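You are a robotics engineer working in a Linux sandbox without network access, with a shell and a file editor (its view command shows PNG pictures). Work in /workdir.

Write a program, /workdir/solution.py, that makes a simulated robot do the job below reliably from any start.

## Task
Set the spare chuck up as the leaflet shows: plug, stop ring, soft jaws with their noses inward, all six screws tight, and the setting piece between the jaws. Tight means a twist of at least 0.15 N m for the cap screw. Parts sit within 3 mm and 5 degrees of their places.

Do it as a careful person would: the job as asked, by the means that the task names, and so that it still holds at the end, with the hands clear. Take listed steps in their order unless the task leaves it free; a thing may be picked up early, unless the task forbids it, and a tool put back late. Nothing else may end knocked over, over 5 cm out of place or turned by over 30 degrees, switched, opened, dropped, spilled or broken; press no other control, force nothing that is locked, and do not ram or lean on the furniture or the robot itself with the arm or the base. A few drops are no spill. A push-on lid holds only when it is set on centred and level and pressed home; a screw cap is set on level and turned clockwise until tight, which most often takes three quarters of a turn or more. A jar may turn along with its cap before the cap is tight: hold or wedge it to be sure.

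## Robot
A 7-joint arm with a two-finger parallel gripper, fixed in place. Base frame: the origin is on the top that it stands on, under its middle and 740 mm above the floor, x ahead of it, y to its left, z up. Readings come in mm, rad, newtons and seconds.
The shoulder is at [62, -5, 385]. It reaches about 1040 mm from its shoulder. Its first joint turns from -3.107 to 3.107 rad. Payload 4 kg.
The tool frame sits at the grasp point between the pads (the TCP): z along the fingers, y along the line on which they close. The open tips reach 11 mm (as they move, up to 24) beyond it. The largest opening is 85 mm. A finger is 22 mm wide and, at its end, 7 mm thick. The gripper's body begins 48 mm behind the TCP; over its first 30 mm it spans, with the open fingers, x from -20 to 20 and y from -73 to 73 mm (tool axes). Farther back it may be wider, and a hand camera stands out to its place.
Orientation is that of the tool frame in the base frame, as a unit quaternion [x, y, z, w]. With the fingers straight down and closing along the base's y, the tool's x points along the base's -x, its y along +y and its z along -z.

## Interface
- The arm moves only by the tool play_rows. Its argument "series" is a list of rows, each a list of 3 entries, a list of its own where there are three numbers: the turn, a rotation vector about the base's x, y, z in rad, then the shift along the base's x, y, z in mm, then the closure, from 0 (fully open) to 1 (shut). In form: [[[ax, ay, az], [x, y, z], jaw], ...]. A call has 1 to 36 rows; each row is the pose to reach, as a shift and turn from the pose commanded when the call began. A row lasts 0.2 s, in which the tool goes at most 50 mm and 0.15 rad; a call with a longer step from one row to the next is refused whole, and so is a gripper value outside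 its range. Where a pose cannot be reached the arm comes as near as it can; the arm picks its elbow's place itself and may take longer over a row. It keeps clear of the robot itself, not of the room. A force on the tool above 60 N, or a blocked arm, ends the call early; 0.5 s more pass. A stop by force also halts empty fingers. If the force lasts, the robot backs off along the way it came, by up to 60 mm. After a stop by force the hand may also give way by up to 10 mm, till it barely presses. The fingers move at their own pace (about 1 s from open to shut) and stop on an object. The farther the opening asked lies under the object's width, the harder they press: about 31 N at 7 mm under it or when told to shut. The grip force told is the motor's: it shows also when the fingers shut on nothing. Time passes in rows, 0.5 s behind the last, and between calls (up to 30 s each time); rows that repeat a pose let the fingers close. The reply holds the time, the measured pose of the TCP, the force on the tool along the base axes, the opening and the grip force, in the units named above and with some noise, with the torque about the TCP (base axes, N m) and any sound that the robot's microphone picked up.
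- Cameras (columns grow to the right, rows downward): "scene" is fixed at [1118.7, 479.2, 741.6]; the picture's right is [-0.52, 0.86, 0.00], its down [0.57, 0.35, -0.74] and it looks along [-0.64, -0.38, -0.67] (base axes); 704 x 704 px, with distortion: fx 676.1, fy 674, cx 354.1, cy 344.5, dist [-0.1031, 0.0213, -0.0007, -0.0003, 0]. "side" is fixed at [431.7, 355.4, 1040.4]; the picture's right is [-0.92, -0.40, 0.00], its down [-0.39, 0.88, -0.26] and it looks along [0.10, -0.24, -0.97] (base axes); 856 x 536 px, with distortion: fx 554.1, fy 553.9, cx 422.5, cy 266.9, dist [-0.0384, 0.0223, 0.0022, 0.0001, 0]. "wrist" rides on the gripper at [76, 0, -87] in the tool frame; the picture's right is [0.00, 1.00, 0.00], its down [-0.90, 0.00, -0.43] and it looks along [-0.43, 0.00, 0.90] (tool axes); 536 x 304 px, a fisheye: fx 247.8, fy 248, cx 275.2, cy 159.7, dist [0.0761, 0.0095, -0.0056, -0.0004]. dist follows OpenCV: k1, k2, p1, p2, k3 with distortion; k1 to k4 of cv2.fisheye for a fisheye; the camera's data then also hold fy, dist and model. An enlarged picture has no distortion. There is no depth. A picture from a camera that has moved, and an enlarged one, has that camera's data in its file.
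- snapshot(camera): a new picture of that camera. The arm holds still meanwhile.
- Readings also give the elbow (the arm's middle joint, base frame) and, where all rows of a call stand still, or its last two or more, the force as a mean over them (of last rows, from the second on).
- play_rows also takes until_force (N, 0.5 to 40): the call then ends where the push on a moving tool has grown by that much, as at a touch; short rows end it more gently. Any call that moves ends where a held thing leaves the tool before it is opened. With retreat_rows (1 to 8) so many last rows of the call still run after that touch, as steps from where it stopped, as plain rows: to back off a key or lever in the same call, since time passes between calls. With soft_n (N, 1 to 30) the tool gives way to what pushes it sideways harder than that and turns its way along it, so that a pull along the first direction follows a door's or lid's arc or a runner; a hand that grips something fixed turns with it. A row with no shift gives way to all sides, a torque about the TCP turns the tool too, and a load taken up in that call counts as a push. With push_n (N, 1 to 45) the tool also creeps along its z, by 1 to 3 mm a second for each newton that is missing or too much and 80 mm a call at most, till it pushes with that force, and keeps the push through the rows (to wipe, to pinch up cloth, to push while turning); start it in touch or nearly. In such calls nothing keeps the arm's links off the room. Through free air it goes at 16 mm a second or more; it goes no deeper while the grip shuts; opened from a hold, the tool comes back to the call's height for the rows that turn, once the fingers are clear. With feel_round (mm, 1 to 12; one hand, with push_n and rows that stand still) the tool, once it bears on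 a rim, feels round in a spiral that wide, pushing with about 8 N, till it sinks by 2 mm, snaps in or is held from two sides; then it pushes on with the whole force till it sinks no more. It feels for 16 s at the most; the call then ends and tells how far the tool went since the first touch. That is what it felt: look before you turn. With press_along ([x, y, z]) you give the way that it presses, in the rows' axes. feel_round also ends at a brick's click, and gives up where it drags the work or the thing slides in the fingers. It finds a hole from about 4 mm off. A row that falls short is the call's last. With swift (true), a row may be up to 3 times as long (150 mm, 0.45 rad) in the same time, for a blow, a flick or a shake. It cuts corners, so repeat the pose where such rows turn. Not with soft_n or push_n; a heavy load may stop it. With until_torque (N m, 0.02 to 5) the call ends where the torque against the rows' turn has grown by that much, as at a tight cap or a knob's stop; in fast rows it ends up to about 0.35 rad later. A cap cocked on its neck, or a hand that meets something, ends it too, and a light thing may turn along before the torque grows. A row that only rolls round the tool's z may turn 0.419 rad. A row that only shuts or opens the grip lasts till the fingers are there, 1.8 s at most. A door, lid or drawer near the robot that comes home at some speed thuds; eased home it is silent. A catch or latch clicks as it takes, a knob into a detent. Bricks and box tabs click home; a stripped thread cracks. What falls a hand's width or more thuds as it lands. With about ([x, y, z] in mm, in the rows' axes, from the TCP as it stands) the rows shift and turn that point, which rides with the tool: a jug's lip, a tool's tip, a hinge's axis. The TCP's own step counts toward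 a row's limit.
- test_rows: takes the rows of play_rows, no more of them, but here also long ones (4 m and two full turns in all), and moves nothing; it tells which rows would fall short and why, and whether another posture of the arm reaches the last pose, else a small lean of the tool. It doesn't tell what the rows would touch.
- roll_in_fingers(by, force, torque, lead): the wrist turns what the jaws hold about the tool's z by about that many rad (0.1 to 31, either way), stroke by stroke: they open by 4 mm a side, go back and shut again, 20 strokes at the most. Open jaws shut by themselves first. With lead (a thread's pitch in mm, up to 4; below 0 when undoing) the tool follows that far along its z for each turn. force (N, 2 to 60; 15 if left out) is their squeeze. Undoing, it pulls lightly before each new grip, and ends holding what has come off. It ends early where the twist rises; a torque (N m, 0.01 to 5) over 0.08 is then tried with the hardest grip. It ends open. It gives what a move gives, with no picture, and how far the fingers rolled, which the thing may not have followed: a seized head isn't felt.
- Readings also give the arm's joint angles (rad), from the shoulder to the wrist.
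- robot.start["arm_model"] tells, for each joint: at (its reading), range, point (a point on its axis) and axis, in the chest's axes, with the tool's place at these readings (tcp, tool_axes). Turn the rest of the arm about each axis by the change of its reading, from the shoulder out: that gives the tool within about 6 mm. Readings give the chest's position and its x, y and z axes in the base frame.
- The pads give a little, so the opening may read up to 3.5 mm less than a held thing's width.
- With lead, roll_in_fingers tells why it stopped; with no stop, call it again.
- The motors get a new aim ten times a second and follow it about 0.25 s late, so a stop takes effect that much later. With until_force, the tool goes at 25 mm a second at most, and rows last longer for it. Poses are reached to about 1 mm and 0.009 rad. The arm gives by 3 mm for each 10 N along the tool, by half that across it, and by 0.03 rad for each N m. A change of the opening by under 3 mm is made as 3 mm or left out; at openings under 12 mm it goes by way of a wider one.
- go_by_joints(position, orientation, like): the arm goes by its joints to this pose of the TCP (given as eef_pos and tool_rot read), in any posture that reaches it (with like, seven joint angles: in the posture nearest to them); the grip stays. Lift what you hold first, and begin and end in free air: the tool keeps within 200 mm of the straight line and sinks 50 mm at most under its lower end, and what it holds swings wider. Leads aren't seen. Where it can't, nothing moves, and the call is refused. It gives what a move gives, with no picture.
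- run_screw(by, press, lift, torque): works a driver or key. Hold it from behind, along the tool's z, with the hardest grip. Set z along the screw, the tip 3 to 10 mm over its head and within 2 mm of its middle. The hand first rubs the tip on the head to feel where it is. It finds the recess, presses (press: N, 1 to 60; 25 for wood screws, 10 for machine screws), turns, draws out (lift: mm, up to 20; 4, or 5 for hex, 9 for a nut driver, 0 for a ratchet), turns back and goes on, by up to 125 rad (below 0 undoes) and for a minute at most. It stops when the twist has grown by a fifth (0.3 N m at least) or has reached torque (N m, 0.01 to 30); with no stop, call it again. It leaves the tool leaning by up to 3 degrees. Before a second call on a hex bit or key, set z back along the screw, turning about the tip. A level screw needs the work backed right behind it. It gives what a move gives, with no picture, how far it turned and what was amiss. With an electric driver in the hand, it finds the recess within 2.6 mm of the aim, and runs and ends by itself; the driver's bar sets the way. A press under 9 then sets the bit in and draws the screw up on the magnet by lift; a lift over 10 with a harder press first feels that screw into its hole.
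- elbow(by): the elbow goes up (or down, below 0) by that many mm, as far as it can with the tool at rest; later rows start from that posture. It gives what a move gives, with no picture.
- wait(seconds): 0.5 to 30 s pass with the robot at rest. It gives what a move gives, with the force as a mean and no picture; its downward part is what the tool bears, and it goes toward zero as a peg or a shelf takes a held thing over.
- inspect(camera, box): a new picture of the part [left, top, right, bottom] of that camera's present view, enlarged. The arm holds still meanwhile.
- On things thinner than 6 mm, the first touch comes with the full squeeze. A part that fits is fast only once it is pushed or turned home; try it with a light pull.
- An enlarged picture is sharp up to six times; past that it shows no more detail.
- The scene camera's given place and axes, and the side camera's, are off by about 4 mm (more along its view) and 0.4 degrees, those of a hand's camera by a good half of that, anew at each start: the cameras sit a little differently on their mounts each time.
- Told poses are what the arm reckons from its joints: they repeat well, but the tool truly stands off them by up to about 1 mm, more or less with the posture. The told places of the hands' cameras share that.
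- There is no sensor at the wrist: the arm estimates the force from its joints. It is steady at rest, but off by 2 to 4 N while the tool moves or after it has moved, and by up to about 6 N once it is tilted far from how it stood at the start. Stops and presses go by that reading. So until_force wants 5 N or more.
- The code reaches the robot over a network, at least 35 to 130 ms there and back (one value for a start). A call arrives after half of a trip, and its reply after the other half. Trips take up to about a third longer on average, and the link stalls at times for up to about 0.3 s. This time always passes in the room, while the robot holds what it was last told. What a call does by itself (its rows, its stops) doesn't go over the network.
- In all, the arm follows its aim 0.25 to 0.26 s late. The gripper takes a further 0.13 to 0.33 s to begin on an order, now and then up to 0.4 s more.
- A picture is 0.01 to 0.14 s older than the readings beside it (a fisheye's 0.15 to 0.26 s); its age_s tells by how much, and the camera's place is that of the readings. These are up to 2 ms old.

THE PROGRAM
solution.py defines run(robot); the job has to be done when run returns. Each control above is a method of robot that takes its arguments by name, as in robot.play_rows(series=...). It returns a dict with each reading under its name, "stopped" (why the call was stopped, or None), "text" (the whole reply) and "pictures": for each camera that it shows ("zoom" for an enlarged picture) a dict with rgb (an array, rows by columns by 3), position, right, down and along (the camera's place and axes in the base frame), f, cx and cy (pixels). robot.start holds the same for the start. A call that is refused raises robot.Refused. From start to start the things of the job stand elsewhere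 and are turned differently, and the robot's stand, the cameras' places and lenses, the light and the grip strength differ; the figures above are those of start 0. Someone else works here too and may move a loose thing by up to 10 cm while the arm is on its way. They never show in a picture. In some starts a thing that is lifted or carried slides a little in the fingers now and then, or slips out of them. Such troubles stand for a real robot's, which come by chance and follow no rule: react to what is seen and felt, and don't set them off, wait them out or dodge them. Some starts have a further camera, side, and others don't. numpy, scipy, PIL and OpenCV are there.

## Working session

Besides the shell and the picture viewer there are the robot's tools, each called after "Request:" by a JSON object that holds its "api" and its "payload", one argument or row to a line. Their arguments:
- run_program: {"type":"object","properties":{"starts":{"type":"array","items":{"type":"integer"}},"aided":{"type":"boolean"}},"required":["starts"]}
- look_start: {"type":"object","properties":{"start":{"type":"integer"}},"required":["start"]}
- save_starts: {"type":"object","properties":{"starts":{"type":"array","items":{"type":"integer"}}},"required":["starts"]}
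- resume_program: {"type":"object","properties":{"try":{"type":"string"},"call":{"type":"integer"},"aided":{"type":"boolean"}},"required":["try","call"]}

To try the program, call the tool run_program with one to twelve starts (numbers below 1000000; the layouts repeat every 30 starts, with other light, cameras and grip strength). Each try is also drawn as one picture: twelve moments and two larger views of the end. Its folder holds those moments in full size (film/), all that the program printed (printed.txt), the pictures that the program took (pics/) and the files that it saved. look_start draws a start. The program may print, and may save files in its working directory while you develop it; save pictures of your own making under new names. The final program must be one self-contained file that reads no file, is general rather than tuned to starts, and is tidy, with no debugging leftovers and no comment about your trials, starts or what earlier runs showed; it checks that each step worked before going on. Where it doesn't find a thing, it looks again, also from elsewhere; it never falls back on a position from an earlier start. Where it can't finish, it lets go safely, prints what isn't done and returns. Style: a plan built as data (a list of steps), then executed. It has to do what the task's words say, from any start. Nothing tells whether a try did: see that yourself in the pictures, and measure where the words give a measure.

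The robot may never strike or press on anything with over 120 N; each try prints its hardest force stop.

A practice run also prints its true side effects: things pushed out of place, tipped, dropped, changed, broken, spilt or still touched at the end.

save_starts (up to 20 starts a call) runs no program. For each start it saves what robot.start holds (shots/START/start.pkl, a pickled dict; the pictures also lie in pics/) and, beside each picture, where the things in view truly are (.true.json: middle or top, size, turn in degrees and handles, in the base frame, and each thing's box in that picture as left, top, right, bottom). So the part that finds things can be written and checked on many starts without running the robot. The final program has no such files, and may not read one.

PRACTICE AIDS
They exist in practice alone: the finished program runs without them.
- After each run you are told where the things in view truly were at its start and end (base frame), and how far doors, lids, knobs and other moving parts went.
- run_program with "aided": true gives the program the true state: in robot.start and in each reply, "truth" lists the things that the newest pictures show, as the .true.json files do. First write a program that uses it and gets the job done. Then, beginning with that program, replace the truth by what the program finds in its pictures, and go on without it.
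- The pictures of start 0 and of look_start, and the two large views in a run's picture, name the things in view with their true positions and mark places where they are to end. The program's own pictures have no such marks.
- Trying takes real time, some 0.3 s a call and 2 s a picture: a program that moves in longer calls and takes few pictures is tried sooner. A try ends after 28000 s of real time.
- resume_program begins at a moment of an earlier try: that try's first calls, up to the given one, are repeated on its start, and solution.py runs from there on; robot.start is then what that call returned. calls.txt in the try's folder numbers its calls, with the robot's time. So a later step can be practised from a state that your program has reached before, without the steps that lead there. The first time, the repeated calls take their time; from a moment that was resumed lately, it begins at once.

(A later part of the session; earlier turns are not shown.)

```bash
cd /workdir && cat src/c_vision.py src/d_arm.py
```

```text
# ---------------------------------------------------------------- pictures

def camera_pose(picture):
    axes = np.array([picture["right"], picture["down"], picture["along"]]).T
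    return pose(picture["position"], rot(rotvec(axes)))


def raw_pixels(picture, points):
    """Where points, given in the camera's frame, lie in its own distorted picture."""
    matrix = np.array([[picture["f"], 0, picture["cx"]], [0, picture.get("fy", picture["f"]), picture["cy"]], [0, 0, 1]])
    project = cv2.fisheye.projectPoints if picture.get("model") == "fisheye" else cv2.projectPoints
    distortion = np.array(picture.get("dist", np.zeros(4)), float)
    return project(np.reshape(points, (-1, 1, 3)), np.zeros(3), np.zeros(3), matrix, distortion)[0].reshape(-1, 2)


def sample(image, pixels):
    flat = np.ascontiguousarray(pixels, np.float32).reshape(-1, pixels.shape[-2], 2)
    values = cv2.remap(image, flat, None, cv2.INTER_LINEAR, borderMode=cv2.BORDER_REPLICATE)
    return values.reshape(pixels.shape[:-1] + image.shape[2:])


class View:
    """A picture without distortion, with the pose of its camera and the parts of the hand that hide things in it."""

    def __init__(self, picture):
        self.pose, self.screens = camera_pose(picture), []
        self.focal = np.array([picture["f"], picture.get("fy", picture["f"])])
        self.centre = np.array([picture["cx"], picture["cy"]]) - 0.5
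        self.rgb = np.ascontiguousarray(picture["rgb"])
        if "dist" in picture:
            matrix = np.vstack([np.c_[np.diag(self.focal), self.centre], Z])
            self.rgb = cv2.undistort(self.rgb, matrix, np.array(picture["dist"], float))
        self.size = np.array(self.rgb.shape[1::-1])
        self.tones = cv2.GaussianBlur(16 * np.sqrt(self.rgb.astype(np.float32)), (0, 0), 0.9)

    def colours(self):
        return colour_map(self)

    @property
    def eye(self):
        return self.pose[:3, 3]

    def project(self, points):
        local = (points - self.eye) @ self.pose[:3, :3]
        return local[..., :2] / np.maximum(local[..., 2:], 1.0) * self.focal + self.centre

    def on_plane(self, pixels, height):
        rays = np.c_[(pixels - self.centre) / self.focal, np.ones(len(pixels))] @ self.pose[:3, :3].T
        return self.eye + rays * (height - self.eye[2]) / np.minimum(rays[:, 2:], -1e-3)

    def shows(self, pixels, margin=2):
        return ((pixels > margin) & (pixels < self.size - 1 - margin)).all(axis=-1)

    def scale(self, point):
        """Pixels to the mm at that point."""
        return self.focal[0] / max((point - self.eye) @ self.pose[:3, 2], 1.0)

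    def normals(self, points, tangents):
        along = unit(self.project(points + 0.1 * tangents) - self.project(points))
        return along[..., ::-1] * (-1, 1)

    def edge_field(self, blur):
        """For each pixel a tensor that gives the strength, up to about 1, of an edge in any direction."""
        smooth = cv2.GaussianBlur(self.tones, (0, 0), max(0.5 * blur, 0.3))
        gx, gy = (cv2.Sobel(smooth, cv2.CV_32F, *order, scale=max(blur, 2.0) / 16) for order in ((1, 0), (0, 1)))
        tensor = np.dstack([(gx * gx).sum(axis=2), (gx * gy).sum(axis=2), (gy * gy).sum(axis=2)])
        return tensor / (tensor[..., :1] + tensor[..., 2:] + 12.0 ** 2)

    def nearest_edges(self, points, tangents, reach):
        """Searches across each model edge; gives the pixel found, the normal, and whether an edge is there."""
        pixels, normals = self.project(points), self.normals(points, tangents)
        count = max(4, int(2 * reach * self.scale(points.mean(axis=0))))
        steps = 0.5 * np.arange(-count - 2, count + 3)
        across = pixels[:, None] + steps[:, None] * normals[:, None]
        along = (normals[:, ::-1] * (1, -1))[:, None]
        profile = sum(sample(self.tones, across + side * along) for side in (-1.5, 0, 1.5)) / 3
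        slope = np.linalg.norm(profile[:, 2:] - profile[:, :-2], axis=2)
        before, peak, after, steps = slope[:, :-2], slope[:, 1:-1], slope[:, 2:], steps[2:-2]
        worth = np.where((peak >= before) & (peak > after), np.sqrt(peak), 0) * (1 - 0.6 * (steps / steps[-1]) ** 2)
        best = np.arange(len(points)), worth.argmax(axis=1)
        bend = np.minimum(before[best] - 2 * peak[best] + after[best], -1e-6)
        offset = steps[best[1]] + np.clip(0.25 * (before[best] - after[best]) / bend, -0.5, 0.5)
        found = (worth[best] > 0) & (peak[best] > 2.5) & self.shows(pixels)
        return pixels + offset[:, None] * normals, normals, found


Fit = namedtuple("Fit", "pose quality")
ON_A_TOP = np.array([20, 20, 0.01, 0.0005, 0.0005, 0.5])
NEARLY_LEVEL = np.array([3, 3, 2, 0.03, 0.03, 0.05])
ANYHOW = np.array([20, 20, 20, 0.5, 0.5, 0.5])
IN_THE_PADS = np.array([3, 0.5, 3, 0.01, 0.1, 0.01])


def edge_scores(view, field, shape, guess, shifts, screens=(), most=160):
    """How well the shape's edges fall on those of the field, for each shift from the guessed pose."""
    points, tangents = shape.visible(guess, view.eye, screens)
    if len(points) < 8:
        return np.zeros(len(shifts))
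    stride = 1 + len(points) // most
    points, tangents = carry(guess, points[::stride]), tangents[::stride] @ guess[:3, :3].T
    u, v = view.normals(points, tangents).T
    pixels = view.project(points + shifts[:, None])
    tensor = sample(field, pixels)
    across = tensor[..., 0] * u * u + 2 * tensor[..., 1] * u * v + tensor[..., 2] * v * v
    return ((1.5 * across - 0.5 * (tensor[..., 0] + tensor[..., 2])) * view.shows(pixels)).mean(axis=1)


def best_guesses(view, shape, guesses, shifts, blur, screens=(), keep=3):
    """Tries each guessed pose at each shift and gives those whose edges fall best on the picture's."""
    field = view.edge_field(blur * view.scale(carry(guesses[0], shape.middle)))
    scores = np.array([edge_scores(view, field, shape, guess, shifts, screens) for guess in guesses])
    return [shifted(guesses[at], shifts[scores[at].argmax()]) for at in np.argsort(-scores.max(axis=1))[:keep]]


def grid(first, second, reach, step):
    """Shifts that cover a disc in the plane of two directions."""
    steps = step * np.arange(-int(reach / step), int(reach / step) + 1)
    return np.array([a * first + b * second for a in steps for b in steps if np.hypot(a, b) <= reach + 1e-6])


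def softened(misses, scale):
    """Residuals in which stray edges count for little."""
    return np.sign(misses) * scale * np.sqrt(np.log1p((misses / scale) ** 2))


def refine(view, shape, guess, freedom=ON_A_TOP, axes=np.eye(3), screens=(), reaches=(2.0, 1.2, 0.7, 0.5)):
    """Fits the shape's edges to the picture. Freedom: how far it may shift along and turn about the axes."""
    pivot = carry(guess, shape.middle)
    scale = view.scale(pivot)
    grain = max(1.0, 3.0 / scale)
    change, quality = np.zeros(6), 0.0

    def moved(by):
        return shifted(turned(guess, axes @ by[3:], pivot), axes @ by[:3])

    def misses(by):
        return ((view.project(carry(moved(by), points[found])) - pixels[found]) * normals[found]).sum(axis=1) / scale

    for reach in reaches:
        place = moved(change)
        points, tangents = shape.visible(place, view.eye, [*view.screens, *screens])
        if len(points) < 20:
            return Fit(place, 0.0)
        pixels, normals, found = view.nearest_edges(carry(place, points), tangents @ place[:3, :3].T, reach * grain)
        change = least_squares(lambda by: np.append(softened(misses(by), 0.25 * reach * grain), 0.4 * by / freedom), change,
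                               x_scale=[1, 1, 1, 0.03, 0.03, 0.03], max_nfev=8).x
        quality = (np.abs(misses(change)) < 0.25 * grain).sum() / len(points)
    return Fit(moved(change), quality)


def best_fit(fits):
    return max(fits, key=lambda fit: fit.quality)

# ---------------------------------------------------------------- the arm

FINGERS_DOWN = np.diag([-1.0, 1.0, -1.0])
ROBOT_STAND = [box((-112, -127, 66), (112, 217, 102)), lathe((112, 0), (112, 70), sides=16),
               lathe((52, 100), (52, 440), sides=12) + (60, 0, 0), lathe((55, 100), (55, 1200), sides=12) + (-50, 165, 0)]


def tip_reach(opening):
    """How far the finger tips stand beyond the TCP; they swing on links of 57 mm."""
    return np.sqrt(57.15 ** 2 - (opening / 2 - 5) ** 2) - 32.7


def hand_axes(yaw, tilt=0.0):
    """Fingers down and the camera looking along yaw; a tilt leans the fingers to the camera's side."""
    return rot(yaw * Z) @ FINGERS_DOWN @ rot(tilt * Y)


def skin(low, high, spacing):
    """Points on the faces of a box."""
    ticks = [np.linspace(a, b, int(np.ceil(abs(b - a) / spacing)) + 1) for a, b in zip(low, high)]
    points = np.array(list(itertools.product(*ticks)))
    return points[((points == low) | (points == high)).any(axis=1)]


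HAND_BODY = np.vstack([skin((-20, -73, -80), (20, 73, -48), 16), skin((-44, -24, -115), (-20, 24, -70), 14),
                       skin((64, -15, -120), (100, 15, -82), 13), skin((30, -48, -175), (74, 48, -140), 16),
                       lathe(*[(41, z) for z in range(-92, -210, -14)], sides=16),
                       lathe(*[(52, z) for z in range(-210, -340, -30)], sides=12)])
PAD = np.vstack([skin((-11, 0, -18), (11, 7, 0), 5.5), skin((-12, 0, -38), (12, 12, -22), 8)])
KNUCKLE = skin((-19, 2, -62), (19, 31, -41), 12)


def hand_points(opening):
    """Points all over the hand, in the tool frame."""
    finger = np.vstack([PAD, KNUCKLE]) + (0, opening / 2, tip_reach(opening))
    return np.vstack([finger, finger * (1, -1, 1), HAND_BODY])


def hand_screens(opening, tool):
    """The fingers and the palm as bodies that hide things from a camera."""
    finger = np.vstack([box((-11.5, 0.1, -38), (11.5, 7.5, 0.5)), box((-13, 3, -50), (13, 14, -30))]) + (0, opening / 2, tip_reach(opening))
    return [Solid(carry(tool, corners)) for corners in (finger, finger * (1, -1, 1), box((-20, -73, -110), (20, 73, -48)))]


class Linkage:
    """The arm as shoulder, elbow and wrist, for planning."""

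    def __init__(self, start):
        model = start["arm_model"]
        points = np.array(model["point"])
        self.shoulder = start["chest position"] + points[0] * (1, 1, 0) + points[1] * Z
        self.upper, self.fore, self.hand = (np.linalg.norm(b - a) for a, b in
                                            ((points[1], points[3]), (points[3], points[5]), (points[5], model["tcp"])))
        self.low, self.high = np.array(model["range"]).T

    def forward(self, joints):
        upper = Rotation.from_euler("ZY", joints[:2]).as_matrix()
        fore = upper @ Rotation.from_euler("ZY", (-joints[2], joints[3])).as_matrix()
        hand = fore @ Rotation.from_euler("ZYZ", (-joints[4], joints[5], np.pi - joints[6])).as_matrix()
        return pose(self.shoulder + self.upper * upper[:, 2] + self.fore * fore[:, 2] + self.hand * hand[:, 2], hand)

    def posture(self, tool, spare=3.0):
        """Joint angles for the pose with the elbow as nearly on top as may be, or None if it is out of reach."""
        wrist = tool[:3, 3] - self.hand * tool[:3, 2] - self.shoulder
        span = np.linalg.norm(wrist)
        longest, shortest = (np.hypot(self.upper + self.fore * np.cos(bend), self.fore * np.sin(bend))
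                             for bend in (self.low[3], self.high[3]))
        if not shortest + spare < span < longest - spare:
            return None
        bend = np.arccos((span ** 2 - self.upper ** 2 - self.fore ** 2) / (2 * self.upper * self.fore))
        lift = np.arctan2(self.fore * np.sin(bend), self.upper + self.fore * np.cos(bend))
        on_top = rot(lift * unit(np.cross(wrist, Z))) @ unit(wrist)
        for swivel in (0, 0.25, -0.25, 0.5, -0.5):
            elbow = rot(swivel * unit(wrist)) @ on_top
            first = heading(elbow), angle_between(Z, elbow)
            upper = Rotation.from_euler("ZY", first).as_matrix()
            third = -heading(upper.T @ (wrist - self.upper * elbow))
            rest = (upper @ Rotation.from_euler("ZY", (-third, bend)).as_matrix()).T @ tool[:3, :3]
            fifth, sixth = heading(rest[:, 2]), angle_between(Z, rest[:, 2])
            if abs(fifth) > np.pi / 2:
                fifth, sixth = wrap(fifth + np.pi), -sixth
            last = heading((Rotation.from_euler("ZY", (fifth, sixth)).as_matrix().T @ rest)[:, 0])
            joints = np.array([*first, third, bend, -fifth, sixth, wrap(np.pi - last)])
            margin = np.array([0.1, 0.1, 0.1, 0, 0.1, 0.1, 0.2])
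            if (joints > self.low + margin).all() and (joints < self.high - margin).all():
                return joints
        return None


class Arm:
    """Moves to absolute poses and takes pictures."""

    def __init__(self, robot):
        self.robot = robot
        self.linkage = Linkage(robot.start)
        self.cameras = robot.start["pictures"]
        self.take(robot.start)
        self.aim = self.tool
        self.mount = self.told_mount = inverse(self.tool) @ camera_pose(self.cameras["wrist"])
        self.closure = 1 - min(self.opening / 85, 1)
        self.corrections = {camera: np.zeros(3) for camera in self.cameras if camera != "wrist"}

    def take(self, reading):
        self.reading = reading
        self.tool = pose(reading["eef_pos"], Rotation.from_quat(reading["tool_rot"]).as_matrix())
        self.joints = np.array(reading["joint angles"])
        self.opening = reading["grip_width"]
        self.settled = False

    def call(self, control, aim, **arguments):
        """Runs a control; the aim is the pose that it leaves commanded. Gives the reason if it was stopped."""
        try:
            self.take(getattr(self.robot, control)(**arguments))
        except self.robot.Refused as refusal:
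            raise Trouble(f"the robot refused {control}: {refusal}") from None
        self.aim = self.tool if self.reading["stopped"] else aim
        return self.reading["stopped"]

    def play(self, poses, rests=0, **options):
        """Goes through the poses, one to a row, and stays at the last one for some more rows."""
        poses = poses + poses[-1:] * rests
        for first in range(0, len(poses), 36):
            part, rows, turn = poses[first:first + 36], [], np.zeros(3)
            for frame in part:
                short = rotvec(frame[:3, :3] @ self.aim[:3, :3].T)
                turn = min(short, short - 2 * np.pi * unit(short), key=lambda way: np.linalg.norm(way - turn))
                rows.append([turn.tolist(), (frame[:3, 3] - self.aim[:3, 3]).tolist(), self.closure])
            stopped = self.call("play_rows", part[-1], series=rows, **options)
            if stopped:
                return stopped
        self.settled = rests > 0
        return None

    def move(self, *goals, speed=150, **options):
        """Goes straight from each pose to the next."""
        poses = []
        for start, goal in zip((self.aim, *goals), goals):
            distance, angle = gap(start, goal)
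            count = int(np.ceil(max(distance / (0.2 * speed), angle / 0.1, 1)))
            poses += [between(start, goal, row / count) for row in range(1, count + 1)]
        return self.play(poses, **options)

    def feel_to(self, *goals, force=8, speed=25):
        """Goes slowly, up to a touch on the last stretch; tells whether there was one."""
        start, goal = (self.aim, *goals)[-2:]
        stopped = self.move(*goals, speed=speed, until_force=force)
        if stopped:
            way = goal[:3, 3] - start[:3, 3]
            on_line = between(start, goal, (self.tool[:3, 3] - start[:3, 3]) @ way / (way @ way))
            if gap(on_line, self.tool)[0] < 1.5:
                self.aim = on_line
        return bool(stopped)

    def swing_to(self, goal, joints, halvings=2):
        """Goes by the joints, and in shorter stretches where the robot refuses the whole."""
        quaternion = Rotation.from_matrix(goal[:3, :3]).as_quat()
        try:
            return self.call("go_by_joints", goal, position=goal[:3, 3].tolist(), orientation=quaternion.tolist(), like=joints.tolist())
        except Trouble:
            if not halvings:
                raise
        middle = (self.joints + joints) / 2
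        return self.swing_to(self.linkage.forward(middle), middle, halvings - 1) or self.swing_to(goal, joints, halvings - 1)

    def grip(self, opening):
        self.closure = float(np.clip(1 - opening / 85, 0, 1))
        self.call("play_rows", self.aim, series=[[[0, 0, 0], [0, 0, 0], self.closure]])
        self.settled = True

    def rest(self):
        self.call("wait", self.aim, seconds=0.5)
        self.settled = True

    def view(self, picture, camera):
        """The picture with the best known pose of its camera."""
        view = View(picture)
        if camera == "wrist":
            view.tool = self.tool = pose(self.tool[:3, 3], view.pose[:3, :3] @ self.told_mount[:3, :3].T)
            view.pose, view.screens = self.tool @ self.mount, hand_screens(self.opening, self.tool)
        else:
            view.pose = shifted(view.pose, self.corrections[camera])
        return view

    def snapshot(self, camera):
        return self.view(self.robot.snapshot(camera=camera)["pictures"][camera], camera)

    def look(self, point, radius, camera="wrist"):
        """An enlarged picture of a ball round the point, or of the nearest place that the camera sees."""
        picture = self.cameras[camera]
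        if not self.settled:
            self.rest()
        frame = self.tool @ self.mount if camera == "wrist" else shifted(camera_pose(picture), self.corrections[camera])
        local, size = carry(inverse(frame), point), np.array(picture["rgb"].shape[1::-1])
        pixel = np.clip(raw_pixels(picture, local)[0], 0, size)
        half = max(picture["f"] * np.arctan2(radius, np.linalg.norm(local)), 30)
        edges = *np.maximum(pixel - half, 0), *np.minimum(pixel + half, size)
        return self.view(self.robot.inspect(camera=camera, box=[int(edge) for edge in edges])["pictures"]["zoom"], camera)


def calibrate(views, places, mount):
    """Fits the chuck's pose and the true place of the hand's camera to pictures from several sides.

    `places` are the poses in which each picture by itself shows the chuck.
    """
    freedom = np.array([20, 20, 0.02, 0.004, 0.004, 0.5, 3, 3, 3, 0.006, 0.006, 0.006])
    change, first = np.zeros(12), places[0]

    def apply(by):
        true_mount = mount @ pose(by[6:9], rot(by[9:]))
        for view in views:
            view.pose = view.tool @ true_mount
        return shifted(turned(first, by[3:6], carry(first, FACE * Z)), by[:3]), true_mount

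    def misses(by):
        chuck = apply(by)[0]
        return np.concatenate([((view.project(carry(chuck, points[found])) - pixels[found]) * normals[found]).sum(axis=1)
                               / view.scale(carry(chuck, FACE * Z)) for view, points, pixels, normals, found in matches])

    for reach, softness in ((2.5, 3.0), (2.0, 0.5), (1.2, 0.3), (0.8, 0.2), (0.8, 0.2)):
        matches = []
        for view, place in zip(views, places):
            points, tangents = CHUCK.visible(place, view.eye)
            matches.append((view, points, *view.nearest_edges(carry(place, points), tangents @ place[:3, :3].T, reach)))
        change = least_squares(lambda by: np.append(softened(misses(by), softness), 0.4 * by / freedom), change,
                               x_scale=[1, 1, 1, 0.01, 0.01, 0.01] * 2, max_nfev=15).x
        places = [apply(change)[0]] * len(views)
    quality = (np.abs(misses(change)) < 0.4).sum() / sum(len(match[1]) for match in matches)
    return (*apply(change), quality)
```

```bash
cd /workdir && cat src/e_finding.py src/f_planning.py
```

```text
# ---------------------------------------------------------------- finding things

BENCH_TINT = np.array([0.25, -0.28])               # log(red / green), log(blue / green)
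TINTS = {"bench": (0, 0), "steel": (-0.24, 0.27), "blue": (-0.66, 0.74), "red": (1.1, -0.1),
         "orange": (0.43, -0.48), "brass": (-0.04, -0.53), "other": (-0.55, 0.1)}
COLOURS = [*TINTS, "black"]

# A score over 1 comes from a close look. A thing that has `fallen` may lie in any way.
Sighting = namedtuple("Sighting", "stance pose score fallen", defaults=[False])


def colour_map(view):
    """Names each pixel's colour, judged against the bench's in the same picture."""
    light = np.log(cv2.GaussianBlur(view.rgb.astype(np.float32), (0, 0), 0.8) + 4)
    tints = light[..., [0, 2]] - light[..., 1:2]
    bench, brightness = BENCH_TINT, np.log(95)
    for window in (0.12, 0.08):
        near = np.linalg.norm(tints - bench, axis=2) < window
        if near.mean() > 0.03:
            bench, brightness = np.median(tints[near], axis=0), np.median(light[..., 1][near])
    names = np.argmin([np.linalg.norm(tints - bench - tint, axis=2) for tint in TINTS.values()], axis=0)
    dark = np.isin(names, [COLOURS.index("steel"), COLOURS.index("other")]) & (light[..., 1] < brightness - 0.3)
    return np.where(dark, COLOURS.index("black"), names)


def share(view, points, colour):
    """Which part of the points, along their last but one axis, has that colour in the picture."""
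    pixels = view.project(points)
    columns, rows = np.moveaxis(np.clip(pixels.round(), 0, view.size - 1).astype(int), -1, 0)
    shown = view.shows(pixels, 0)
    return ((view.colours[rows, columns] == COLOURS.index(colour)) & shown).sum(axis=-1) / np.maximum(shown.sum(axis=-1), 0.6 * shown.shape[-1])


def colour_score(view, stance, places, yaw):
    """How well the colours fit the thing standing on the bench at each of the places."""
    top, rim, ground = (places[:, None] + points @ rot(yaw * Z).T for points in (stance.top, stance.rim, stance.ground))
    return share(view, top, stance.colour) * (1 - share(view, rim, stance.colour)) * np.minimum(share(view, ground, "bench") / 0.3, 1)


def in_sight(view, points, screens):
    return view.shows(view.project(points)) & unhidden(points, view.eye, [*view.screens, *screens])


def yaws(stance, step):
    span = 2 * np.pi / stance.turns
    count = max(1, round(span / step))
    return (np.arange(count) - count // 2) * span / count


def under_colour(view, colour, height, step, centre, reach):
    """Places on the bench, near the centre, over which that colour would lie if it were at that height."""
    pixels = np.argwhere(view.colours[::2, ::2] == COLOURS.index(colour))[:, ::-1] * 2.0
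    places = np.unique((view.on_plane(pixels, height) / step).round(), axis=0) * (step, step, 0)
    return places[np.linalg.norm((places - centre)[:, :2], axis=1) < reach]


def colour_peaks(view, stance, centre, reach, screens):
    """Level poses at which the colours suggest the thing, the likeliest first."""
    step, height = stance.half.min() / 3, stance.top[:, 2].mean()
    places = under_colour(view, stance.colour, height, step, centre, reach)
    places = places[in_sight(view, places + height * Z, screens)]
    if not len(places):
        return []
    turns = yaws(stance, 15 * DEG)
    scores = np.array([colour_score(view, stance, places, yaw) for yaw in turns])
    best, peaks = scores.max(axis=0), []
    while len(peaks) < 8 and best.max() > 0.25:
        at = best.argmax()
        peaks.append(level(*places[at], turns[scores[:, at].argmax()]))
        best[np.linalg.norm(places - places[at], axis=1) < 1.2 * stance.half.max()] = 0
    return peaks


def pin_down(view, stance, guess, reach, screens=(), turning=True):
    """The best fit of a resting thing's edges within some reach of a guessed level pose."""
    blur = max(0.8, reach / 6, 1.5 / view.scale(guess[:3, 3]))
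    turns = yaws(stance, min(2 * blur / stance.half.max(), 0.2)) if turning else [0.0]
    guesses = best_guesses(view, stance.shape, [guess @ level(0, 0, 0, yaw) @ stance.rest for yaw in turns],
                           grid(X, Y, reach, blur / 1.5), blur, [*view.screens, *screens], keep=4)
    return best_fit(refine(view, stance.shape, start, screens=screens) for start in guesses)


def footing(stance, place):
    """The level pose under a resting thing."""
    frame = place @ inverse(stance.rest)
    return level(*frame[:3, 3], heading(frame[:3, 0]))


def sightings(view, stance, centre, reach, screens=()):
    """Where the picture shows things in this stance, the surest first."""
    found = []
    for peak in colour_peaks(view, stance, centre, reach, screens):
        fit = pin_down(view, stance, peak, 0.6 * stance.half.min() + 3, screens)
        foot = footing(stance, fit.pose)
        score = fit.quality * colour_score(view, stance, foot[None, :3, 3], heading(foot[:3, 0]))[0]
        found.append(Sighting(stance, fit.pose, score))
    return sorted(found, key=lambda sighting: -sighting.score)


def find_leaflet(view, centre):
    """The leaflet's pose and how well its drawings and its lower edge fit there."""
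    anchor = LEAFLET_SPOTS[0][1][0]
    places = under_colour(view, "brass", anchor[2], 4, centre, 600)
    best = Fit(None, 0.0)
    for yaw in np.arange(0, 360, 1.5) * DEG if len(places) else ():
        origins = places - rot(yaw * Z) @ (anchor * (1, 1, 0))
        scores = np.prod([(share(view, origins[:, None] + spots @ rot(yaw * Z).T, colour) + 0.2) / 1.2
                          for colour, spots in LEAFLET_SPOTS], axis=0)
        if scores.max() > best.quality:
            best = Fit(level(*origins[scores.argmax()], yaw), scores.max())
    return best


def fit_in_fingers(view, shape, expected, tool):
    """Fits a held thing, which may have slid and turned in the plane of the pads."""
    across, closing, along = tool[:3, :3].T
    guesses = [turned(expected, degrees * DEG * closing, carry(tool, 15 * Z)) for degrees in np.arange(-16, 16.1, 2)]
    guesses = [expected, *best_guesses(view, shape, guesses, grid(across, along, 14, 1.0), 1.2, view.screens, keep=2)]
    fits = [refine(view, shape, guess, IN_THE_PADS, tool[:3, :3]) for guess in guesses]
    return max(fits, key=lambda fit: fit.quality + 0.08 * (fit is fits[0]))


def anchor(sighting):
    return carry(sighting.pose, sighting.stance.anchor)


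def edge_peaks(view, stance, centre, reach, bodies):
    """Sightings of the thing on the bench or on top of a body, wherever its colour and its edges suggest it."""
    step, scale = np.clip(stance.half.min() / 4, 1.6, 3), view.scale(centre)
    rest = shifted(stance.rest, -carry(stance.rest, stance.anchor) * (1, 1, 0))
    places = centre * (1, 1, 0) + grid(X, Y, reach, step)
    places[:, 2] = terrain(places, bodies)
    anchors = places + carry(rest, stance.anchor)
    gaps = np.ones((1 + int(stance.half.min() * scale),) * 2, np.uint8)
    coloured = cv2.morphologyEx((view.colours == COLOURS.index(stance.colour)).astype(np.uint8), cv2.MORPH_CLOSE, gaps)
    likely = np.concatenate([sample(coloured, pixels) for pixels in np.array_split(view.project(anchors), 16)]) > 0
    likely &= places[:, 2] < 115
    places = places[likely][in_sight(view, anchors[likely], bodies)]
    field, found = view.edge_field(1.3 * step * scale), []
    tiles = (places / 50).round()
    for tile in np.unique(tiles, axis=0):
        own = places[(tiles == tile).all(axis=1)]
        guesses = [level(*own.mean(axis=0), yaw) @ rest for yaw in yaws(stance, 2.5 * step / stance.half.max())]
        scores = np.array([edge_scores(view, field, stance.shape, guess, own - own.mean(axis=0), most=90) for guess in guesses])
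        turn, at = np.unravel_index(scores.argmax(), scores.shape)
        found.append(Sighting(stance, shifted(guesses[turn], own[at] - own.mean(axis=0)), scores.max()))
    return found


def attitudes(shape, step=15 * DEG):
    """Turns that cover all the ways in which the shape may lie."""
    angles = []
    for tip in np.arange(0, np.pi + 0.01, step):
        spins = np.linspace(0, 2 * np.pi, 1 if shape.round else max(1, round(2 * np.pi * np.sin(tip) / step)), endpoint=False)
        angles += [(yaw, tip, spin) for yaw in np.arange(0, 2 * np.pi - 0.01, step) for spin in spins]
    return Rotation.from_euler("ZYZ", angles).as_matrix()


def daylight(shape, place, bodies):
    """The gap under a thing in that pose; below zero where it would stick in the bench or in a body."""
    points = carry(place, shape.points)
    return min(points[:, 2].min(), clearance(points, bodies), clearance(carry(place, [shape.middle]), bodies))


def level_fit(view, sighting, bodies, reach):
    """The thing near the sighting, in whichever stance it fits best as it rests on a level top."""
    pixel, support = view.project(anchor(sighting)[None]), footing(sighting.stance, sighting.pose)[2, 3]
    found = []
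    for stance in stances_of(sighting.stance.name):
        rest = shifted(stance.rest, -carry(stance.rest, stance.anchor) * (1, 1, 0))
        place = view.on_plane(pixel, support + carry(rest, stance.anchor)[2])[0]
        guesses = [level(*place[:2], support, yaw) @ rest for yaw in yaws(stance, 4 / stance.half.max())]
        fit = best_fit(refine(view, stance.shape, guess, screens=bodies)
                       for guess in best_guesses(view, stance.shape, guesses, grid(X, Y, reach, 1.3), 2.0, view.screens))
        found.append(Sighting(stance, fit.pose, fit.quality * (daylight(stance.shape, fit.pose, bodies) > -3)))
    return max(found, key=lambda seen: seen.score)


def leaning_fit(view, sighting, bodies):
    """The thing near the sighting, however it leans; its stance is the one that comes nearest."""
    shape, point = sighting.stance.shape, anchor(sighting)
    blur = 1 + shape.radius / 18
    guesses = [pose(point - axes @ sighting.stance.anchor, axes) for axes in attitudes(shape)]
    shifts = grid(*view.pose[:3, :2].T, 5 * blur, blur)
    fits = [refine(view, shape, guess, ANYHOW, screens=bodies, reaches=(2 * blur, 2 * blur, blur, 2.0, 1.2, 0.7, 0.5))
            for guess in [sighting.pose, *best_guesses(view, shape, guesses, shifts, blur, keep=10)]]
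    fit = best_fit(fit._replace(quality=fit.quality * (-3 < daylight(shape, fit.pose, bodies) < 4)) for fit in fits)

    def upright_share(stance):
        """The cosine of the lean from that stance."""
        up, own = fit.pose[2, :3], stance.rest[2, :3]
        return np.cos(np.arccos(up[2]) - np.arccos(own[2])) if shape.round else up @ own

    stance = max(stances_of(sighting.stance.name, [*AS_LAID_OUT, *TOPPLED, SCREW_IN_BLOCK, KEY_IN_STAND]), key=upright_share)
    spin = heading(fit.pose[2, :3]) - heading(stance.rest[2, :3]) if shape.round else 0
    return Sighting(stance, fit.pose @ level(0, 0, 0, spin), fit.quality)

# ---------------------------------------------------------------- what stands where, and how to take hold of it

STAND_OFF = 45.0                                   # from where the hand looks at a thing to where it grips it
CARRYING_HEIGHT = 52.0                             # of a load's underside: just over the loose parts
TILTS = [0] + [sign * degrees for degrees in (6, 12, 18, 24, 30, 38, 46, 54) for sign in (1, -1)]

# A way to hold a thing: the tool's pose in the thing's frame, the width gripped, the opening to come in with,
# and a rank that is higher for a poorer hold.
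Hold = namedtuple("Hold", "tool width opening rank")

# Where a thing is to go, in which stance: it is guided over the last `entry` mm, let go `drop` mm over its place,
# and has to end within `play` mm of it. `turns` counts the turns about the vertical that are as good as this one.
Seat = namedtuple("Seat", "stance place turns entry drop play")


def variants(shape, place, turns):
    return [turned(place, 2 * np.pi * k / turns * Z, carry(place, shape.middle * Z)) for k in range(turns)]


@functools.cache
def holds(stance):
    """All ways to hold a thing that rests like this; the pads close level and may lean along their width."""
    found = []
    for (rank, grip), degrees in itertools.product(enumerate(stance.grips), TILTS):
        if abs(degrees) > grip.lean:
            continue
        tilt = degrees * DEG
        sine, cosine = abs(np.sin(tilt)), np.cos(tilt)
        from_end = max((grip.depth - 11 * sine) / cosine, 0.6 * grip.depth)
        off_middle = np.sign(tilt) * (11 - (grip.depth - from_end * cosine) / max(sine, 1e-6))
        for way in grip.ways or np.arange(24) * 15 * DEG:
            axes = hand_axes(way - np.pi / 2, tilt)
            tool = pose(carry(stance.rest, grip.point) + axes @ (off_middle, 0, from_end - tip_reach(grip.width)), axes)
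            opening = min(grip.width + (9 if grip.width < 15 else 14), 85)
            found.append(Hold(inverse(stance.rest) @ tool, grip.width, opening, 4 * rank))
    return found


def backed(tool, distance):
    return shifted(tool, -distance * tool[:3, 2])


def strain(linkage, tool):
    """How awkward a pose is for the arm; infinite where it is out of reach."""
    joints = linkage.posture(tool)
    if joints is None:
        return np.inf
    tilt = angle_between(-Z, tool[:3, 2]) * (1.3 if tool[2, 0] > 0 else 1)
    return tilt / (8 * DEG) + 8 * max(0.6 - joints[3], joints[3] - 2.48, 0) + 0.3 * abs(joints[6]) + abs(joints[2])


def crowding(linkage, stations, bodies):
    """How tight it is for the hand at these (pose, opening); infinite where it does not fit or reach."""
    hand = np.vstack([carry(tool, hand_points(opening)) for tool, opening in stations])
    if hand[:, 2].min() < 1 or any(linkage.posture(tool) is None for tool, _ in stations[1:]):
        return np.inf
    room = clearance(hand, bodies, 10)
    return (10 - room) ** 2 / 25 if room > 0.8 else np.inf


def cheapest(options, rough_cost, further_cost):
    """The option with the least sum of two costs, or None; the second is only worked out where it can matter."""
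    best, least = None, np.inf
    for cost, option in sorted(((rough_cost(option), option) for option in options), key=lambda entry: entry[0]):
        if cost >= least:
            break
        cost += further_cost(option)
        if cost < least:
            best, least = option, cost
    return best


def best_variant(linkage, seat, hold, bodies):
    """The turn of the seat that is handiest with this hold, or None."""
    def tool(place, height):
        return shifted(place, (seat.drop + height) * Z) @ hold.tool

    return cheapest(variants(seat.stance.shape, seat.place, seat.turns), lambda place: strain(linkage, tool(place, 0)), lambda place: crowding(
        linkage, [(tool(place, 0), hold.width), (tool(place, 0), hold.width + 7), (tool(place, STAND_OFF), hold.width + 7)], bodies))


def choose_hold(linkage, sighting, seat, bodies, near):
    """The handiest hold that also serves the seat, or None; holds turned like the pose `near` are preferred."""
    def rough_cost(hold):
        tool = sighting.pose @ hold.tool
        return hold.rank + strain(linkage, tool) + 0.5 * min(gap(tool, near)[1], 1)

    def further_cost(hold):
        tool = sighting.pose @ hold.tool
        cost = crowding(linkage, [(tool, hold.opening), (tool, hold.width), (backed(tool, 15), hold.opening),
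                                  (backed(tool, STAND_OFF), hold.opening), (shifted(tool, 40 * Z), hold.width)], bodies)
        place = best_variant(linkage, seat, hold, bodies) if cost < np.inf else None
        return np.inf if place is None else cost + 0.2 * strain(linkage, shifted(place, seat.drop * Z) @ hold.tool)

    return cheapest(holds(sighting.stance), rough_cost, further_cost)


class Bench:
    """What is known of the things on the bench. Its frame lies under the chuck, with y towards the front edge."""

    def __init__(self):
        self.frame = None
        self.fixed = [Solid(corners) for corners in ROBOT_STAND]
        self.fitted = []
        self.loose = []
        self.in_holes = []                         # the screws and the key, as they stand in their holders

    def bodies(self, without=()):
        others = [seen for seen in self.loose if not any(seen is left_out for left_out in without)]
        return self.fixed + self.fitted + [body for seen in others for body in seen.stance.shape.bodies(seen.pose)]

    def known(self, name):
        """The sightings of things with this name, the surest first."""
        return sorted((seen for seen in self.loose if seen.stance.name == name), key=lambda seen: -seen.score)

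    def forget(self, sighting):
        self.loose = [seen for seen in self.loose if seen is not sighting]

    def note(self, sighting):
        """Takes in a sighting, unless a surer one fills its place."""
        def covers(one, other):
            top = carry(inverse(footing(other.stance, other.pose)) @ footing(one.stance, one.pose), one.stance.top)
            return (np.abs(top[:, :2]) < 0.8 * other.stance.half).all(axis=1).any()

        def piled(one, other):
            return max(one.score, other.score) > 1 and min(one.score, other.score) > 0.45 and apart(one.pose, other.pose) > 14

        rivals = [seen for seen in self.loose if (covers(seen, sighting) or covers(sighting, seen)) and not piled(seen, sighting)]
        if all(seen.score < sighting.score for seen in rivals):
            self.loose = [seen for seen in self.loose if not any(seen is rival for rival in rivals)] + [sighting]

    def scan(self, view, stances):
        """Notes the things that a wide picture shows on the bench."""
        for stance in stances:
            for sighting in sightings(view, stance, self.frame[:3, 3], 600, self.bodies(without=self.known(stance.name))):
                if sighting.score > 0.3 and clearance(carry(sighting.pose, [stance.shape.middle]), self.fixed) > 2:
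                    self.note(sighting)

    def free_spots(self, sighting, linkage):
        """Places with room to put a thing down and grip it anew, the handiest first."""
        bodies, room = self.bodies(without=[sighting]), sighting.stance.shape.radius + 25
        spots = [carry(self.frame, (x, y, 0)) for x in range(-340, 341, 40) for y in range(-120, 121, 40)]
        rooms = [clearance(spot + np.array([5 * Z, 60 * Z]), bodies, room + 40) for spot in spots]
        costs = [abs(np.linalg.norm((spot - linkage.shoulder)[:2]) - 560) + 0.3 * np.linalg.norm(spot - anchor(sighting)) - 2 * free
                 for spot, free in zip(spots, rooms)]
        return [spots[at] for at in np.argsort(costs) if rooms[at] > room]

    def targets(self, sighting, seat, linkage):
        """Where a thing may be put next, the most direct first: its seat, or a free spot on which to grip it anew."""
        yield seat
        if seat.entry > seat.drop + 10:
            yield seat._replace(drop=seat.drop + 7)
        stances, quarters = stances_of(sighting.stance.name), sighting.stance.quarters
        spots = self.free_spots(sighting, linkage)[:5:2]
        for drop, spot, stance in itertools.product((0, 6, 12), spots, stances):
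            if stance.quarters == quarters - 1:
                yield Seat(stance, level(*spot) @ stance.rest, 24, drop, drop, 8)
        for drop, spot, aside in itertools.product((0, 6), spots, (60, -60, 0, 100, -100)):
            stance = sighting.stance if sighting.stance in stances else stances[0]
            yaw = heading(linkage.shoulder - spot) - heading(stance.rest[:3, 2]) + aside * DEG
            yield Seat(stance, level(*spot, yaw) @ stance.rest, 1, drop, drop, 8)

    def route(self, start, end, radius):
        """Up to two places by which to carry a load, so that it is over bare bench for as much of the way as may be."""
        bodies, footprint = self.bodies(), np.vstack([np.zeros(3), circle((0, 0, 0), radius, 6)[0]])

        def risk(first, last):
            points = line(first, last, 10)[0]
            uneven = np.ptp(terrain(points[:, None] + footprint, bodies), axis=1)
            return (3 + np.minimum(uneven, 30) + 30 * (carry(inverse(self.frame), points)[:, 1] > FRONT_MARGIN)).sum()

        start, end = start * (1, 1, 0), end * (1, 1, 0)
        feet = [foot for reach in (80, 115, 150) for foot in circle(end, reach, 12)[0]
                if terrain(circle(foot, radius + 20, 16)[0], bodies).max() < 15]
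        routes = [[foot] if not aside else [(start + foot) / 2 + aside * np.cross(Z, unit(foot - start)), foot]
                  for foot in feet for aside in (0, 45, -45, 90, -90)]
        return min([[], *routes], key=lambda route: 15 * len(route) + sum(map(risk, [start, *route], [*route, end]))
                   + (200 if not route and terrain(end, bodies) > CARRYING_HEIGHT else 0))
```

```bash
cd /workdir && cat src/g_handling.py
```

```text
# ---------------------------------------------------------------- handling

Load = namedtuple("Load", "stance hold")
SURE_FIT, FAIR_FIT = 0.6, 0.45                     # shares of a thing's edges that a close picture shows in their places
OFFSETS = 0.9 * np.array([0 * X, X, -X, Y, -Y, 2 * X, -2 * X])


class Mover:
    """Moves the hand and its load over the bench."""

    def __init__(self, robot):
        self.arm, self.bench = Arm(robot), Bench()
        self.home = self.arm.aim
        self.load = None
        self.astray = None                         # the last known place of a thing that has gone missing

    @property
    def held(self):
        """The pose of what the fingers hold."""
        return self.arm.tool @ inverse(self.load.hold.tool)

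    def correct_hold(self, tool):
        """Takes in that the tool has this pose in the frame of the held thing."""
        self.load = self.load._replace(hold=self.load.hold._replace(tool=tool))

    def check_grip(self):
        if self.load and self.arm.opening < self.load.hold.width - 4:
            (stance, hold), self.astray, self.load = self.load, carry(self.held, self.load.stance.anchor), None
            self.arm.grip(hold.width + 7)
            raise Slip(f"the {stance.name} slipped out of the fingers")

    def expect_free(self, stopped):
        """Checks that a move met nothing and lost nothing."""
        if stopped:
            self.arm.rest()
        self.check_grip()
        if stopped:
            raise Trouble(f"the arm was stopped: {stopped}")

    def outline(self):
        """Points all over the hand and its load, in the tool frame."""
        points = hand_points(self.arm.opening)
        if self.load:
            points = np.vstack([points, carry(inverse(self.load.hold.tool), self.load.stance.shape.points[::3])])
        return points

    def raised(self, tool, height):
        """The pose drawn back until the hand and its load are at that height, or None if that cannot be done."""
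        points, bodies, linkage = self.outline(), self.bench.bodies(), self.arm.linkage
        rise = height - carry(tool, points)[:, 2].min()
        if rise <= 2:
            return tool
        inward = unit((linkage.shoulder - tool[:3, 3]) * (1, 1, 0))
        room = min(clearance(carry(tool, points), bodies) - 1, 5)
        for way in (Z, -tool[:3, 2], Z + 0.5 * inward, Z - 0.5 * inward):
            path = [shifted(tool, share * rise * way / max(way[2], 0.3)) for share in (0.25, 0.5, 0.75, 1)]
            if all(linkage.posture(step) is not None and clearance(carry(step, points), bodies) > room for step in path):
                return path[-1]
        return None

    def free_between(self, start, end):
        """Whether a move by the joints between two poses keeps clear of everything."""
        arm, linkage, points, bodies = self.arm, self.arm.linkage, self.outline(), self.bench.bodies()
        first, last = arm.joints, linkage.posture(end)
        if linkage.posture(arm.aim) is not None and linkage.posture(start) is not None:
            first = first + wrap(linkage.posture(start) - linkage.posture(arm.aim))
        error = start[:3, 3] - linkage.forward(first)[:3, 3]
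        for share in np.linspace(0, 1, 21):
            hand = carry(shifted(linkage.forward(first + share * (last - first)), (1 - share) * error), points)
            if clearance(hand, bodies) < 10 or hand[:, 2].min() < 44:
                return False
        return True

    def cross(self, goal):
        """Goes to a pose, or to one over it, no higher than it takes to pass what stands between."""
        arm = self.arm
        for height in (0, CARRYING_HEIGHT, 70, 100, 128, 150, 180, 230, 290):
            start, end = self.raised(arm.aim, height), self.raised(goal, height)
            if start is not None and end is not None and arm.linkage.posture(end) is not None and self.free_between(start, end):
                if start is not arm.aim:
                    self.expect_free(arm.move(start))
                self.expect_free(arm.swing_to(end, arm.linkage.posture(end)))
                return
        raise Trouble("there is no free way for the hand")

    def travel(self, goal):
        self.cross(goal)
        if gap(self.arm.aim, goal)[0] > 0.01:
            self.expect_free(self.arm.move(goal, rests=1))

    def bring(self, goal):
        """Travels with a load, low and over bare bench as far as may be, so that it would land flat if it slipped."""
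        arm, (stance, hold) = self.arm, self.load
        middle = carry(inverse(hold.tool), stance.shape.middle)
        start, end = carry(arm.aim, middle), carry(goal, middle)
        if np.linalg.norm((end - start)[:2]) > 80 and carry(self.held, stance.shape.corners)[:, 2].min() < 80:
            for place in self.bench.route(start, end, stance.half.max()):
                height = CARRYING_HEIGHT - carry(goal, self.outline())[:, 2].min()
                halt = shifted(goal, (place - end) * (1, 1, 0) + height * Z)
                if arm.linkage.posture(halt, spare=15) is not None:
                    self.cross(halt)
        self.travel(goal)

    def overlook(self, point, distance):
        """A wide picture of the bench round a point, from the hand's camera; None if the arm cannot get there."""
        arm, bodies, options = self.arm, self.bench.bodies(), []
        for tilt, yaw in itertools.product((25, 10, 40, -5), range(0, 360, 30)):
            camera = pose(axes=hand_axes(yaw * DEG, tilt * DEG)) @ arm.mount
            tool = pose(point - distance * camera[:3, 2], camera[:3, :3]) @ inverse(arm.mount)
            joints = arm.linkage.posture(tool, spare=15)
            if joints is not None and clearance(carry(tool, hand_points(85)), bodies, 25) >= 25:
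                options.append((np.abs(joints - arm.joints).max() + abs(tilt - 25) / 10, tool))
        if not options:
            return None
        self.travel(min(options, key=lambda option: option[0])[1])
        arm.grip(85)
        return arm.look(point, 0.65 * distance)


class Handler(Mover):
    """Finds, takes and sets down things."""

    def close_look(self, sighting):
        return self.arm.look(carry(sighting.pose, sighting.stance.shape.middle), sighting.stance.shape.radius + 18)

    def search(self, name, point, distance=340):
        """Looks round a point from above and notes the thing if it is there, however it lies."""
        point = np.array([*point[:2], min(terrain(point, self.bench.bodies()), FACE)])
        view, bodies = self.overlook(point, distance), self.bench.bodies()
        if view is None:
            return
        for hole in self.bench.in_holes:
            if hole.stance.name == name and np.linalg.norm((anchor(hole) - point)[:2]) < 90 and clearance(anchor(hole)[None], bodies) > 0:
                fit = pin_down(self.close_look(hole), hole.stance, footing(hole.stance, hole.pose), 5, bodies)
                if fit.quality > FAIR_FIT:
                    self.bench.note(Sighting(hole.stance, fit.pose, 1 + fit.quality))
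                    return
        peaks = [peak for stance in stances_of(name) for peak in edge_peaks(view, stance, point, 0.6 * distance, bodies)]
        peaks.sort(key=lambda peak: np.linalg.norm((anchor(peak) - point)[:2]) / 1500 - peak.score)
        seen = []
        for peak in peaks:
            if len(seen) < 6 and all(np.linalg.norm((anchor(peak) - anchor(other))[:2]) > 20 for other, _ in seen):
                seen.append((peak, self.close_look(peak)))
                found = level_fit(seen[-1][1], peak, bodies, 9)
                if found.score > SURE_FIT:
                    self.bench.note(found._replace(score=1 + found.score, fallen=True))
                    return
        for peak, view in seen[:3]:
            found = leaning_fit(view, peak, bodies)
            if found.score > FAIR_FIT:
                self.bench.note(found._replace(score=1 + found.score, fallen=True))
                return

    def lookouts(self, name):
        """Looks for a thing all over the bench, one picture at a time."""
        arm, bench = self.arm, self.bench
        self.travel(self.home)
        for camera in arm.corrections:
            bench.scan(arm.snapshot(camera), stances_of(name))
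            yield True
        for x, y in ((0, 0), (170, 120), (-170, 120), (-200, -80), (200, -80), (0, 170), (0, -150), (360, 80), (360, -120), (-340, 30)):
            self.search(name, carry(bench.frame, (x, y, 0)))
            yield True

    def candidates(self, name):
        """Sightings of the thing, for as long as more can be found; one that has gone astray is sought first."""
        further = self.lookouts(name)
        while True:
            if self.astray is not None:
                point, self.astray = self.astray, None
                self.search(name, point, 280)
            if self.bench.known(name):
                yield self.bench.known(name)[0]
            elif not next(further, False):
                return

    def examine(self, sighting):
        """A close look at a sighting, which is corrected, or dropped if the thing is not there."""
        stance, view = sighting.stance, self.close_look(sighting)
        self.bench.forget(sighting)
        bodies, fallen = self.bench.bodies(), sighting.fallen or stance in TOPPLED
        fit = pin_down(view, stance, footing(stance, sighting.pose), min(stance.half.min() + 1, 14), bodies)
        found = Sighting(stance, fit.pose, fit.quality)
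        if fallen:
            fit = refine(view, stance.shape, sighting.pose, ANYHOW, screens=bodies, reaches=(4, 4, 2.0, 1.2, 0.7, 0.5))
            if fit.quality > found.score + 0.1:
                found = Sighting(stance, fit.pose, fit.quality)
            if found.score < SURE_FIT:
                found = max(found, level_fit(view, sighting, bodies, 12), leaning_fit(view, sighting, bodies), key=lambda seen: seen.score)
        if found.score < FAIR_FIT:
            self.astray = anchor(sighting)
            return None
        found = found._replace(score=1 + found.score, fallen=fallen)
        self.bench.note(found)
        return found

    def plan_hold(self, sighting, seat):
        """A hold on the thing and the most direct target that it serves, or None."""
        arm, bodies, stance = self.arm, self.bench.bodies(without=[sighting]), sighting.stance
        for target in self.bench.targets(sighting, seat, arm.linkage):
            for place in variants(stance.shape, sighting.pose, 2 if stance.quarters and stance.turns == 2 else 1):
                hold = choose_hold(arm.linkage, sighting._replace(pose=place), target, bodies, arm.aim)
                if hold:
                    return place, hold, target
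        return None

    def approach(self, sighting, seat):
        """Brings the open hand over a thing. Gives its exact sighting, a hold and the target served, or None."""
        arm = self.arm
        for looks in range(5):
            plan = self.plan_hold(sighting, seat)
            if plan is None:
                break
            place, hold, target = plan
            stand_off = backed(place @ hold.tool, STAND_OFF)
            distance, angle = gap(arm.aim, stand_off)
            if looks and distance < 20 * looks and angle < 20 * DEG:
                self.bench.forget(sighting)
                return sighting._replace(pose=place), hold, target
            self.travel(stand_off)
            arm.grip(hold.opening)
            sighting = self.examine(sighting)
            if sighting is None:
                return None
        self.bench.forget(sighting)
        return None

    def take(self, sighting, hold):
        arm, stance = self.arm, sighting.stance
        tool = sighting.pose @ hold.tool
        if abs(arm.opening - hold.opening) > 3:
            arm.grip(hold.opening)
        if gap(arm.aim, backed(tool, STAND_OFF))[1] > 3 * DEG:
            self.expect_free(arm.move(backed(tool, STAND_OFF)))
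        touched = arm.feel_to(backed(tool, 32), tool)
        if not touched:
            arm.grip(0)
        if touched or not -3.5 < arm.opening - hold.width < 2:
            arm.grip(hold.opening)
            arm.move(backed(tool, STAND_OFF))
            self.astray = anchor(sighting)
            raise Trouble(f"the fingers did not get hold of the {stance.name}")
        self.load = Load(stance, hold._replace(tool=hold.tool @ pose((inverse(tool) @ arm.tool)[:3, 3] * (1, 0, 1))))
        lowest = carry(sighting.pose, stance.shape.corners)[:, 2].min()
        self.expect_free(arm.move(shifted(tool, np.clip(CARRYING_HEIGHT - lowest, 25, 40) * Z), speed=75))

    def fetch(self, name, seat):
        """Gets a thing of that name into the fingers, held so that it can be put on the seat."""
        if self.load and best_variant(self.arm.linkage, seat, self.load.hold, self.bench.bodies()) is not None:
            return seat
        if self.load:
            self.put_aside()
        for sighting in itertools.islice(self.candidates(name), 12):
            found = self.approach(sighting, seat)
            if found:
                sighting, hold, target = found
                self.take(sighting, hold)
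                if target.place is seat.place:
                    return target
                self.bench.note(Sighting(target.stance, self.set_down(target), 2, True))
        raise Trouble(f"no {name} was found that the hand can take")

    def put_aside(self):
        """Sets what the fingers hold down on a free spot."""
        linkage, (stance, hold) = self.arm.linkage, self.load
        for spot, other in itertools.product(self.bench.free_spots(Sighting(stance, self.held, 0), linkage), stances_of(stance.name)):
            target = Seat(other, level(*spot) @ other.rest, 24, 6, 6, 8)
            if best_variant(linkage, target, hold, self.bench.bodies()) is not None:
                self.bench.note(Sighting(other, self.set_down(target), 2, True))
                return

    def check_hold(self):
        """Measures how the thing lies in the fingers."""
        arm, (stance, hold) = self.arm, self.load
        view = arm.look(carry(self.held, stance.shape.middle), stance.shape.radius + 12)
        self.check_grip()
        fit = fit_in_fingers(view, stance.shape, self.held, arm.tool)
        distance, angle = gap(fit.pose, self.held)
        if fit.quality > FAIR_FIT:
            self.correct_hold(between(hold.tool, inverse(fit.pose) @ arm.tool, 0.5 if distance < 1.6 and angle < 2.5 * DEG else 1))

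    def set_down(self, seat):
        """Puts what the fingers hold on the seat and lets go. Gives the pose meant."""
        arm, (stance, hold) = self.arm, self.load
        place = best_variant(arm.linkage, seat, hold, self.bench.bodies())
        if place is None:
            raise Trouble(f"the {stance.name} is not held so that it can be set down")

        def over(height, offset=np.zeros(3)):
            tool = shifted(place, height * Z) @ self.load.hold.tool
            return shifted(tool, rot((heading(tool[:3, 1]) - np.pi / 2) * Z) @ offset)

        try:
            self.bring(over(seat.entry + 13))
            for offset in OFFSETS:
                if stance is not KEY_IN_STAND:
                    self.check_hold()
                self.expect_free(arm.move(over(seat.entry + 13, offset), over(seat.entry + 4, offset), speed=40, rests=1))
                arm.feel_to(over(seat.drop or -2.5, offset), force=8, speed=15)
                self.check_grip()
                if (self.held - place)[2, 3] < seat.drop + seat.play:
                    break
                self.expect_free(arm.move(over(seat.entry + 13, offset), rests=1))
            else:
                raise Trouble(f"the {stance.name} does not go into its place")
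        except Slip:
            if np.linalg.norm((self.astray - carry(place, stance.anchor))[:2]) > 15:
                raise
        self.load = self.astray = None
        arm.grip(hold.width + 7)
        self.expect_free(arm.move(shifted(arm.aim, STAND_OFF * Z), rests=1))
        return place

    def confirm(self, seat, place):
        """Checks that a thing that was set down sits in its place; if it does not, it counts as loose again."""
        arm, shape, bodies = self.arm, seat.stance.shape, self.bench.bodies()
        for lift in (0, 25):
            if lift:
                self.expect_free(arm.move(shifted(arm.aim, lift * Z)))
                arm.grip(85)
            view = self.close_look(Sighting(seat.stance, place, 1))
            guesses = [place, *best_guesses(view, shape, [place], grid(X, Y, 5, 0.7), 1.0, [*view.screens, *bodies])]
            fit = best_fit(refine(view, shape, guess, NEARLY_LEVEL, screens=bodies) for guess in guesses)
            if fit.quality > FAIR_FIT and gap(fit.pose, place)[0] < seat.play and angle_between(fit.pose[:3, 2], Z) < 3 * DEG:
                self.bench.fitted += shape.bodies(place)
                return
        self.bench.note(Sighting(seat.stance, place, 2, True))
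        raise Trouble(f"the {seat.stance.name} does not sit in its place")
```

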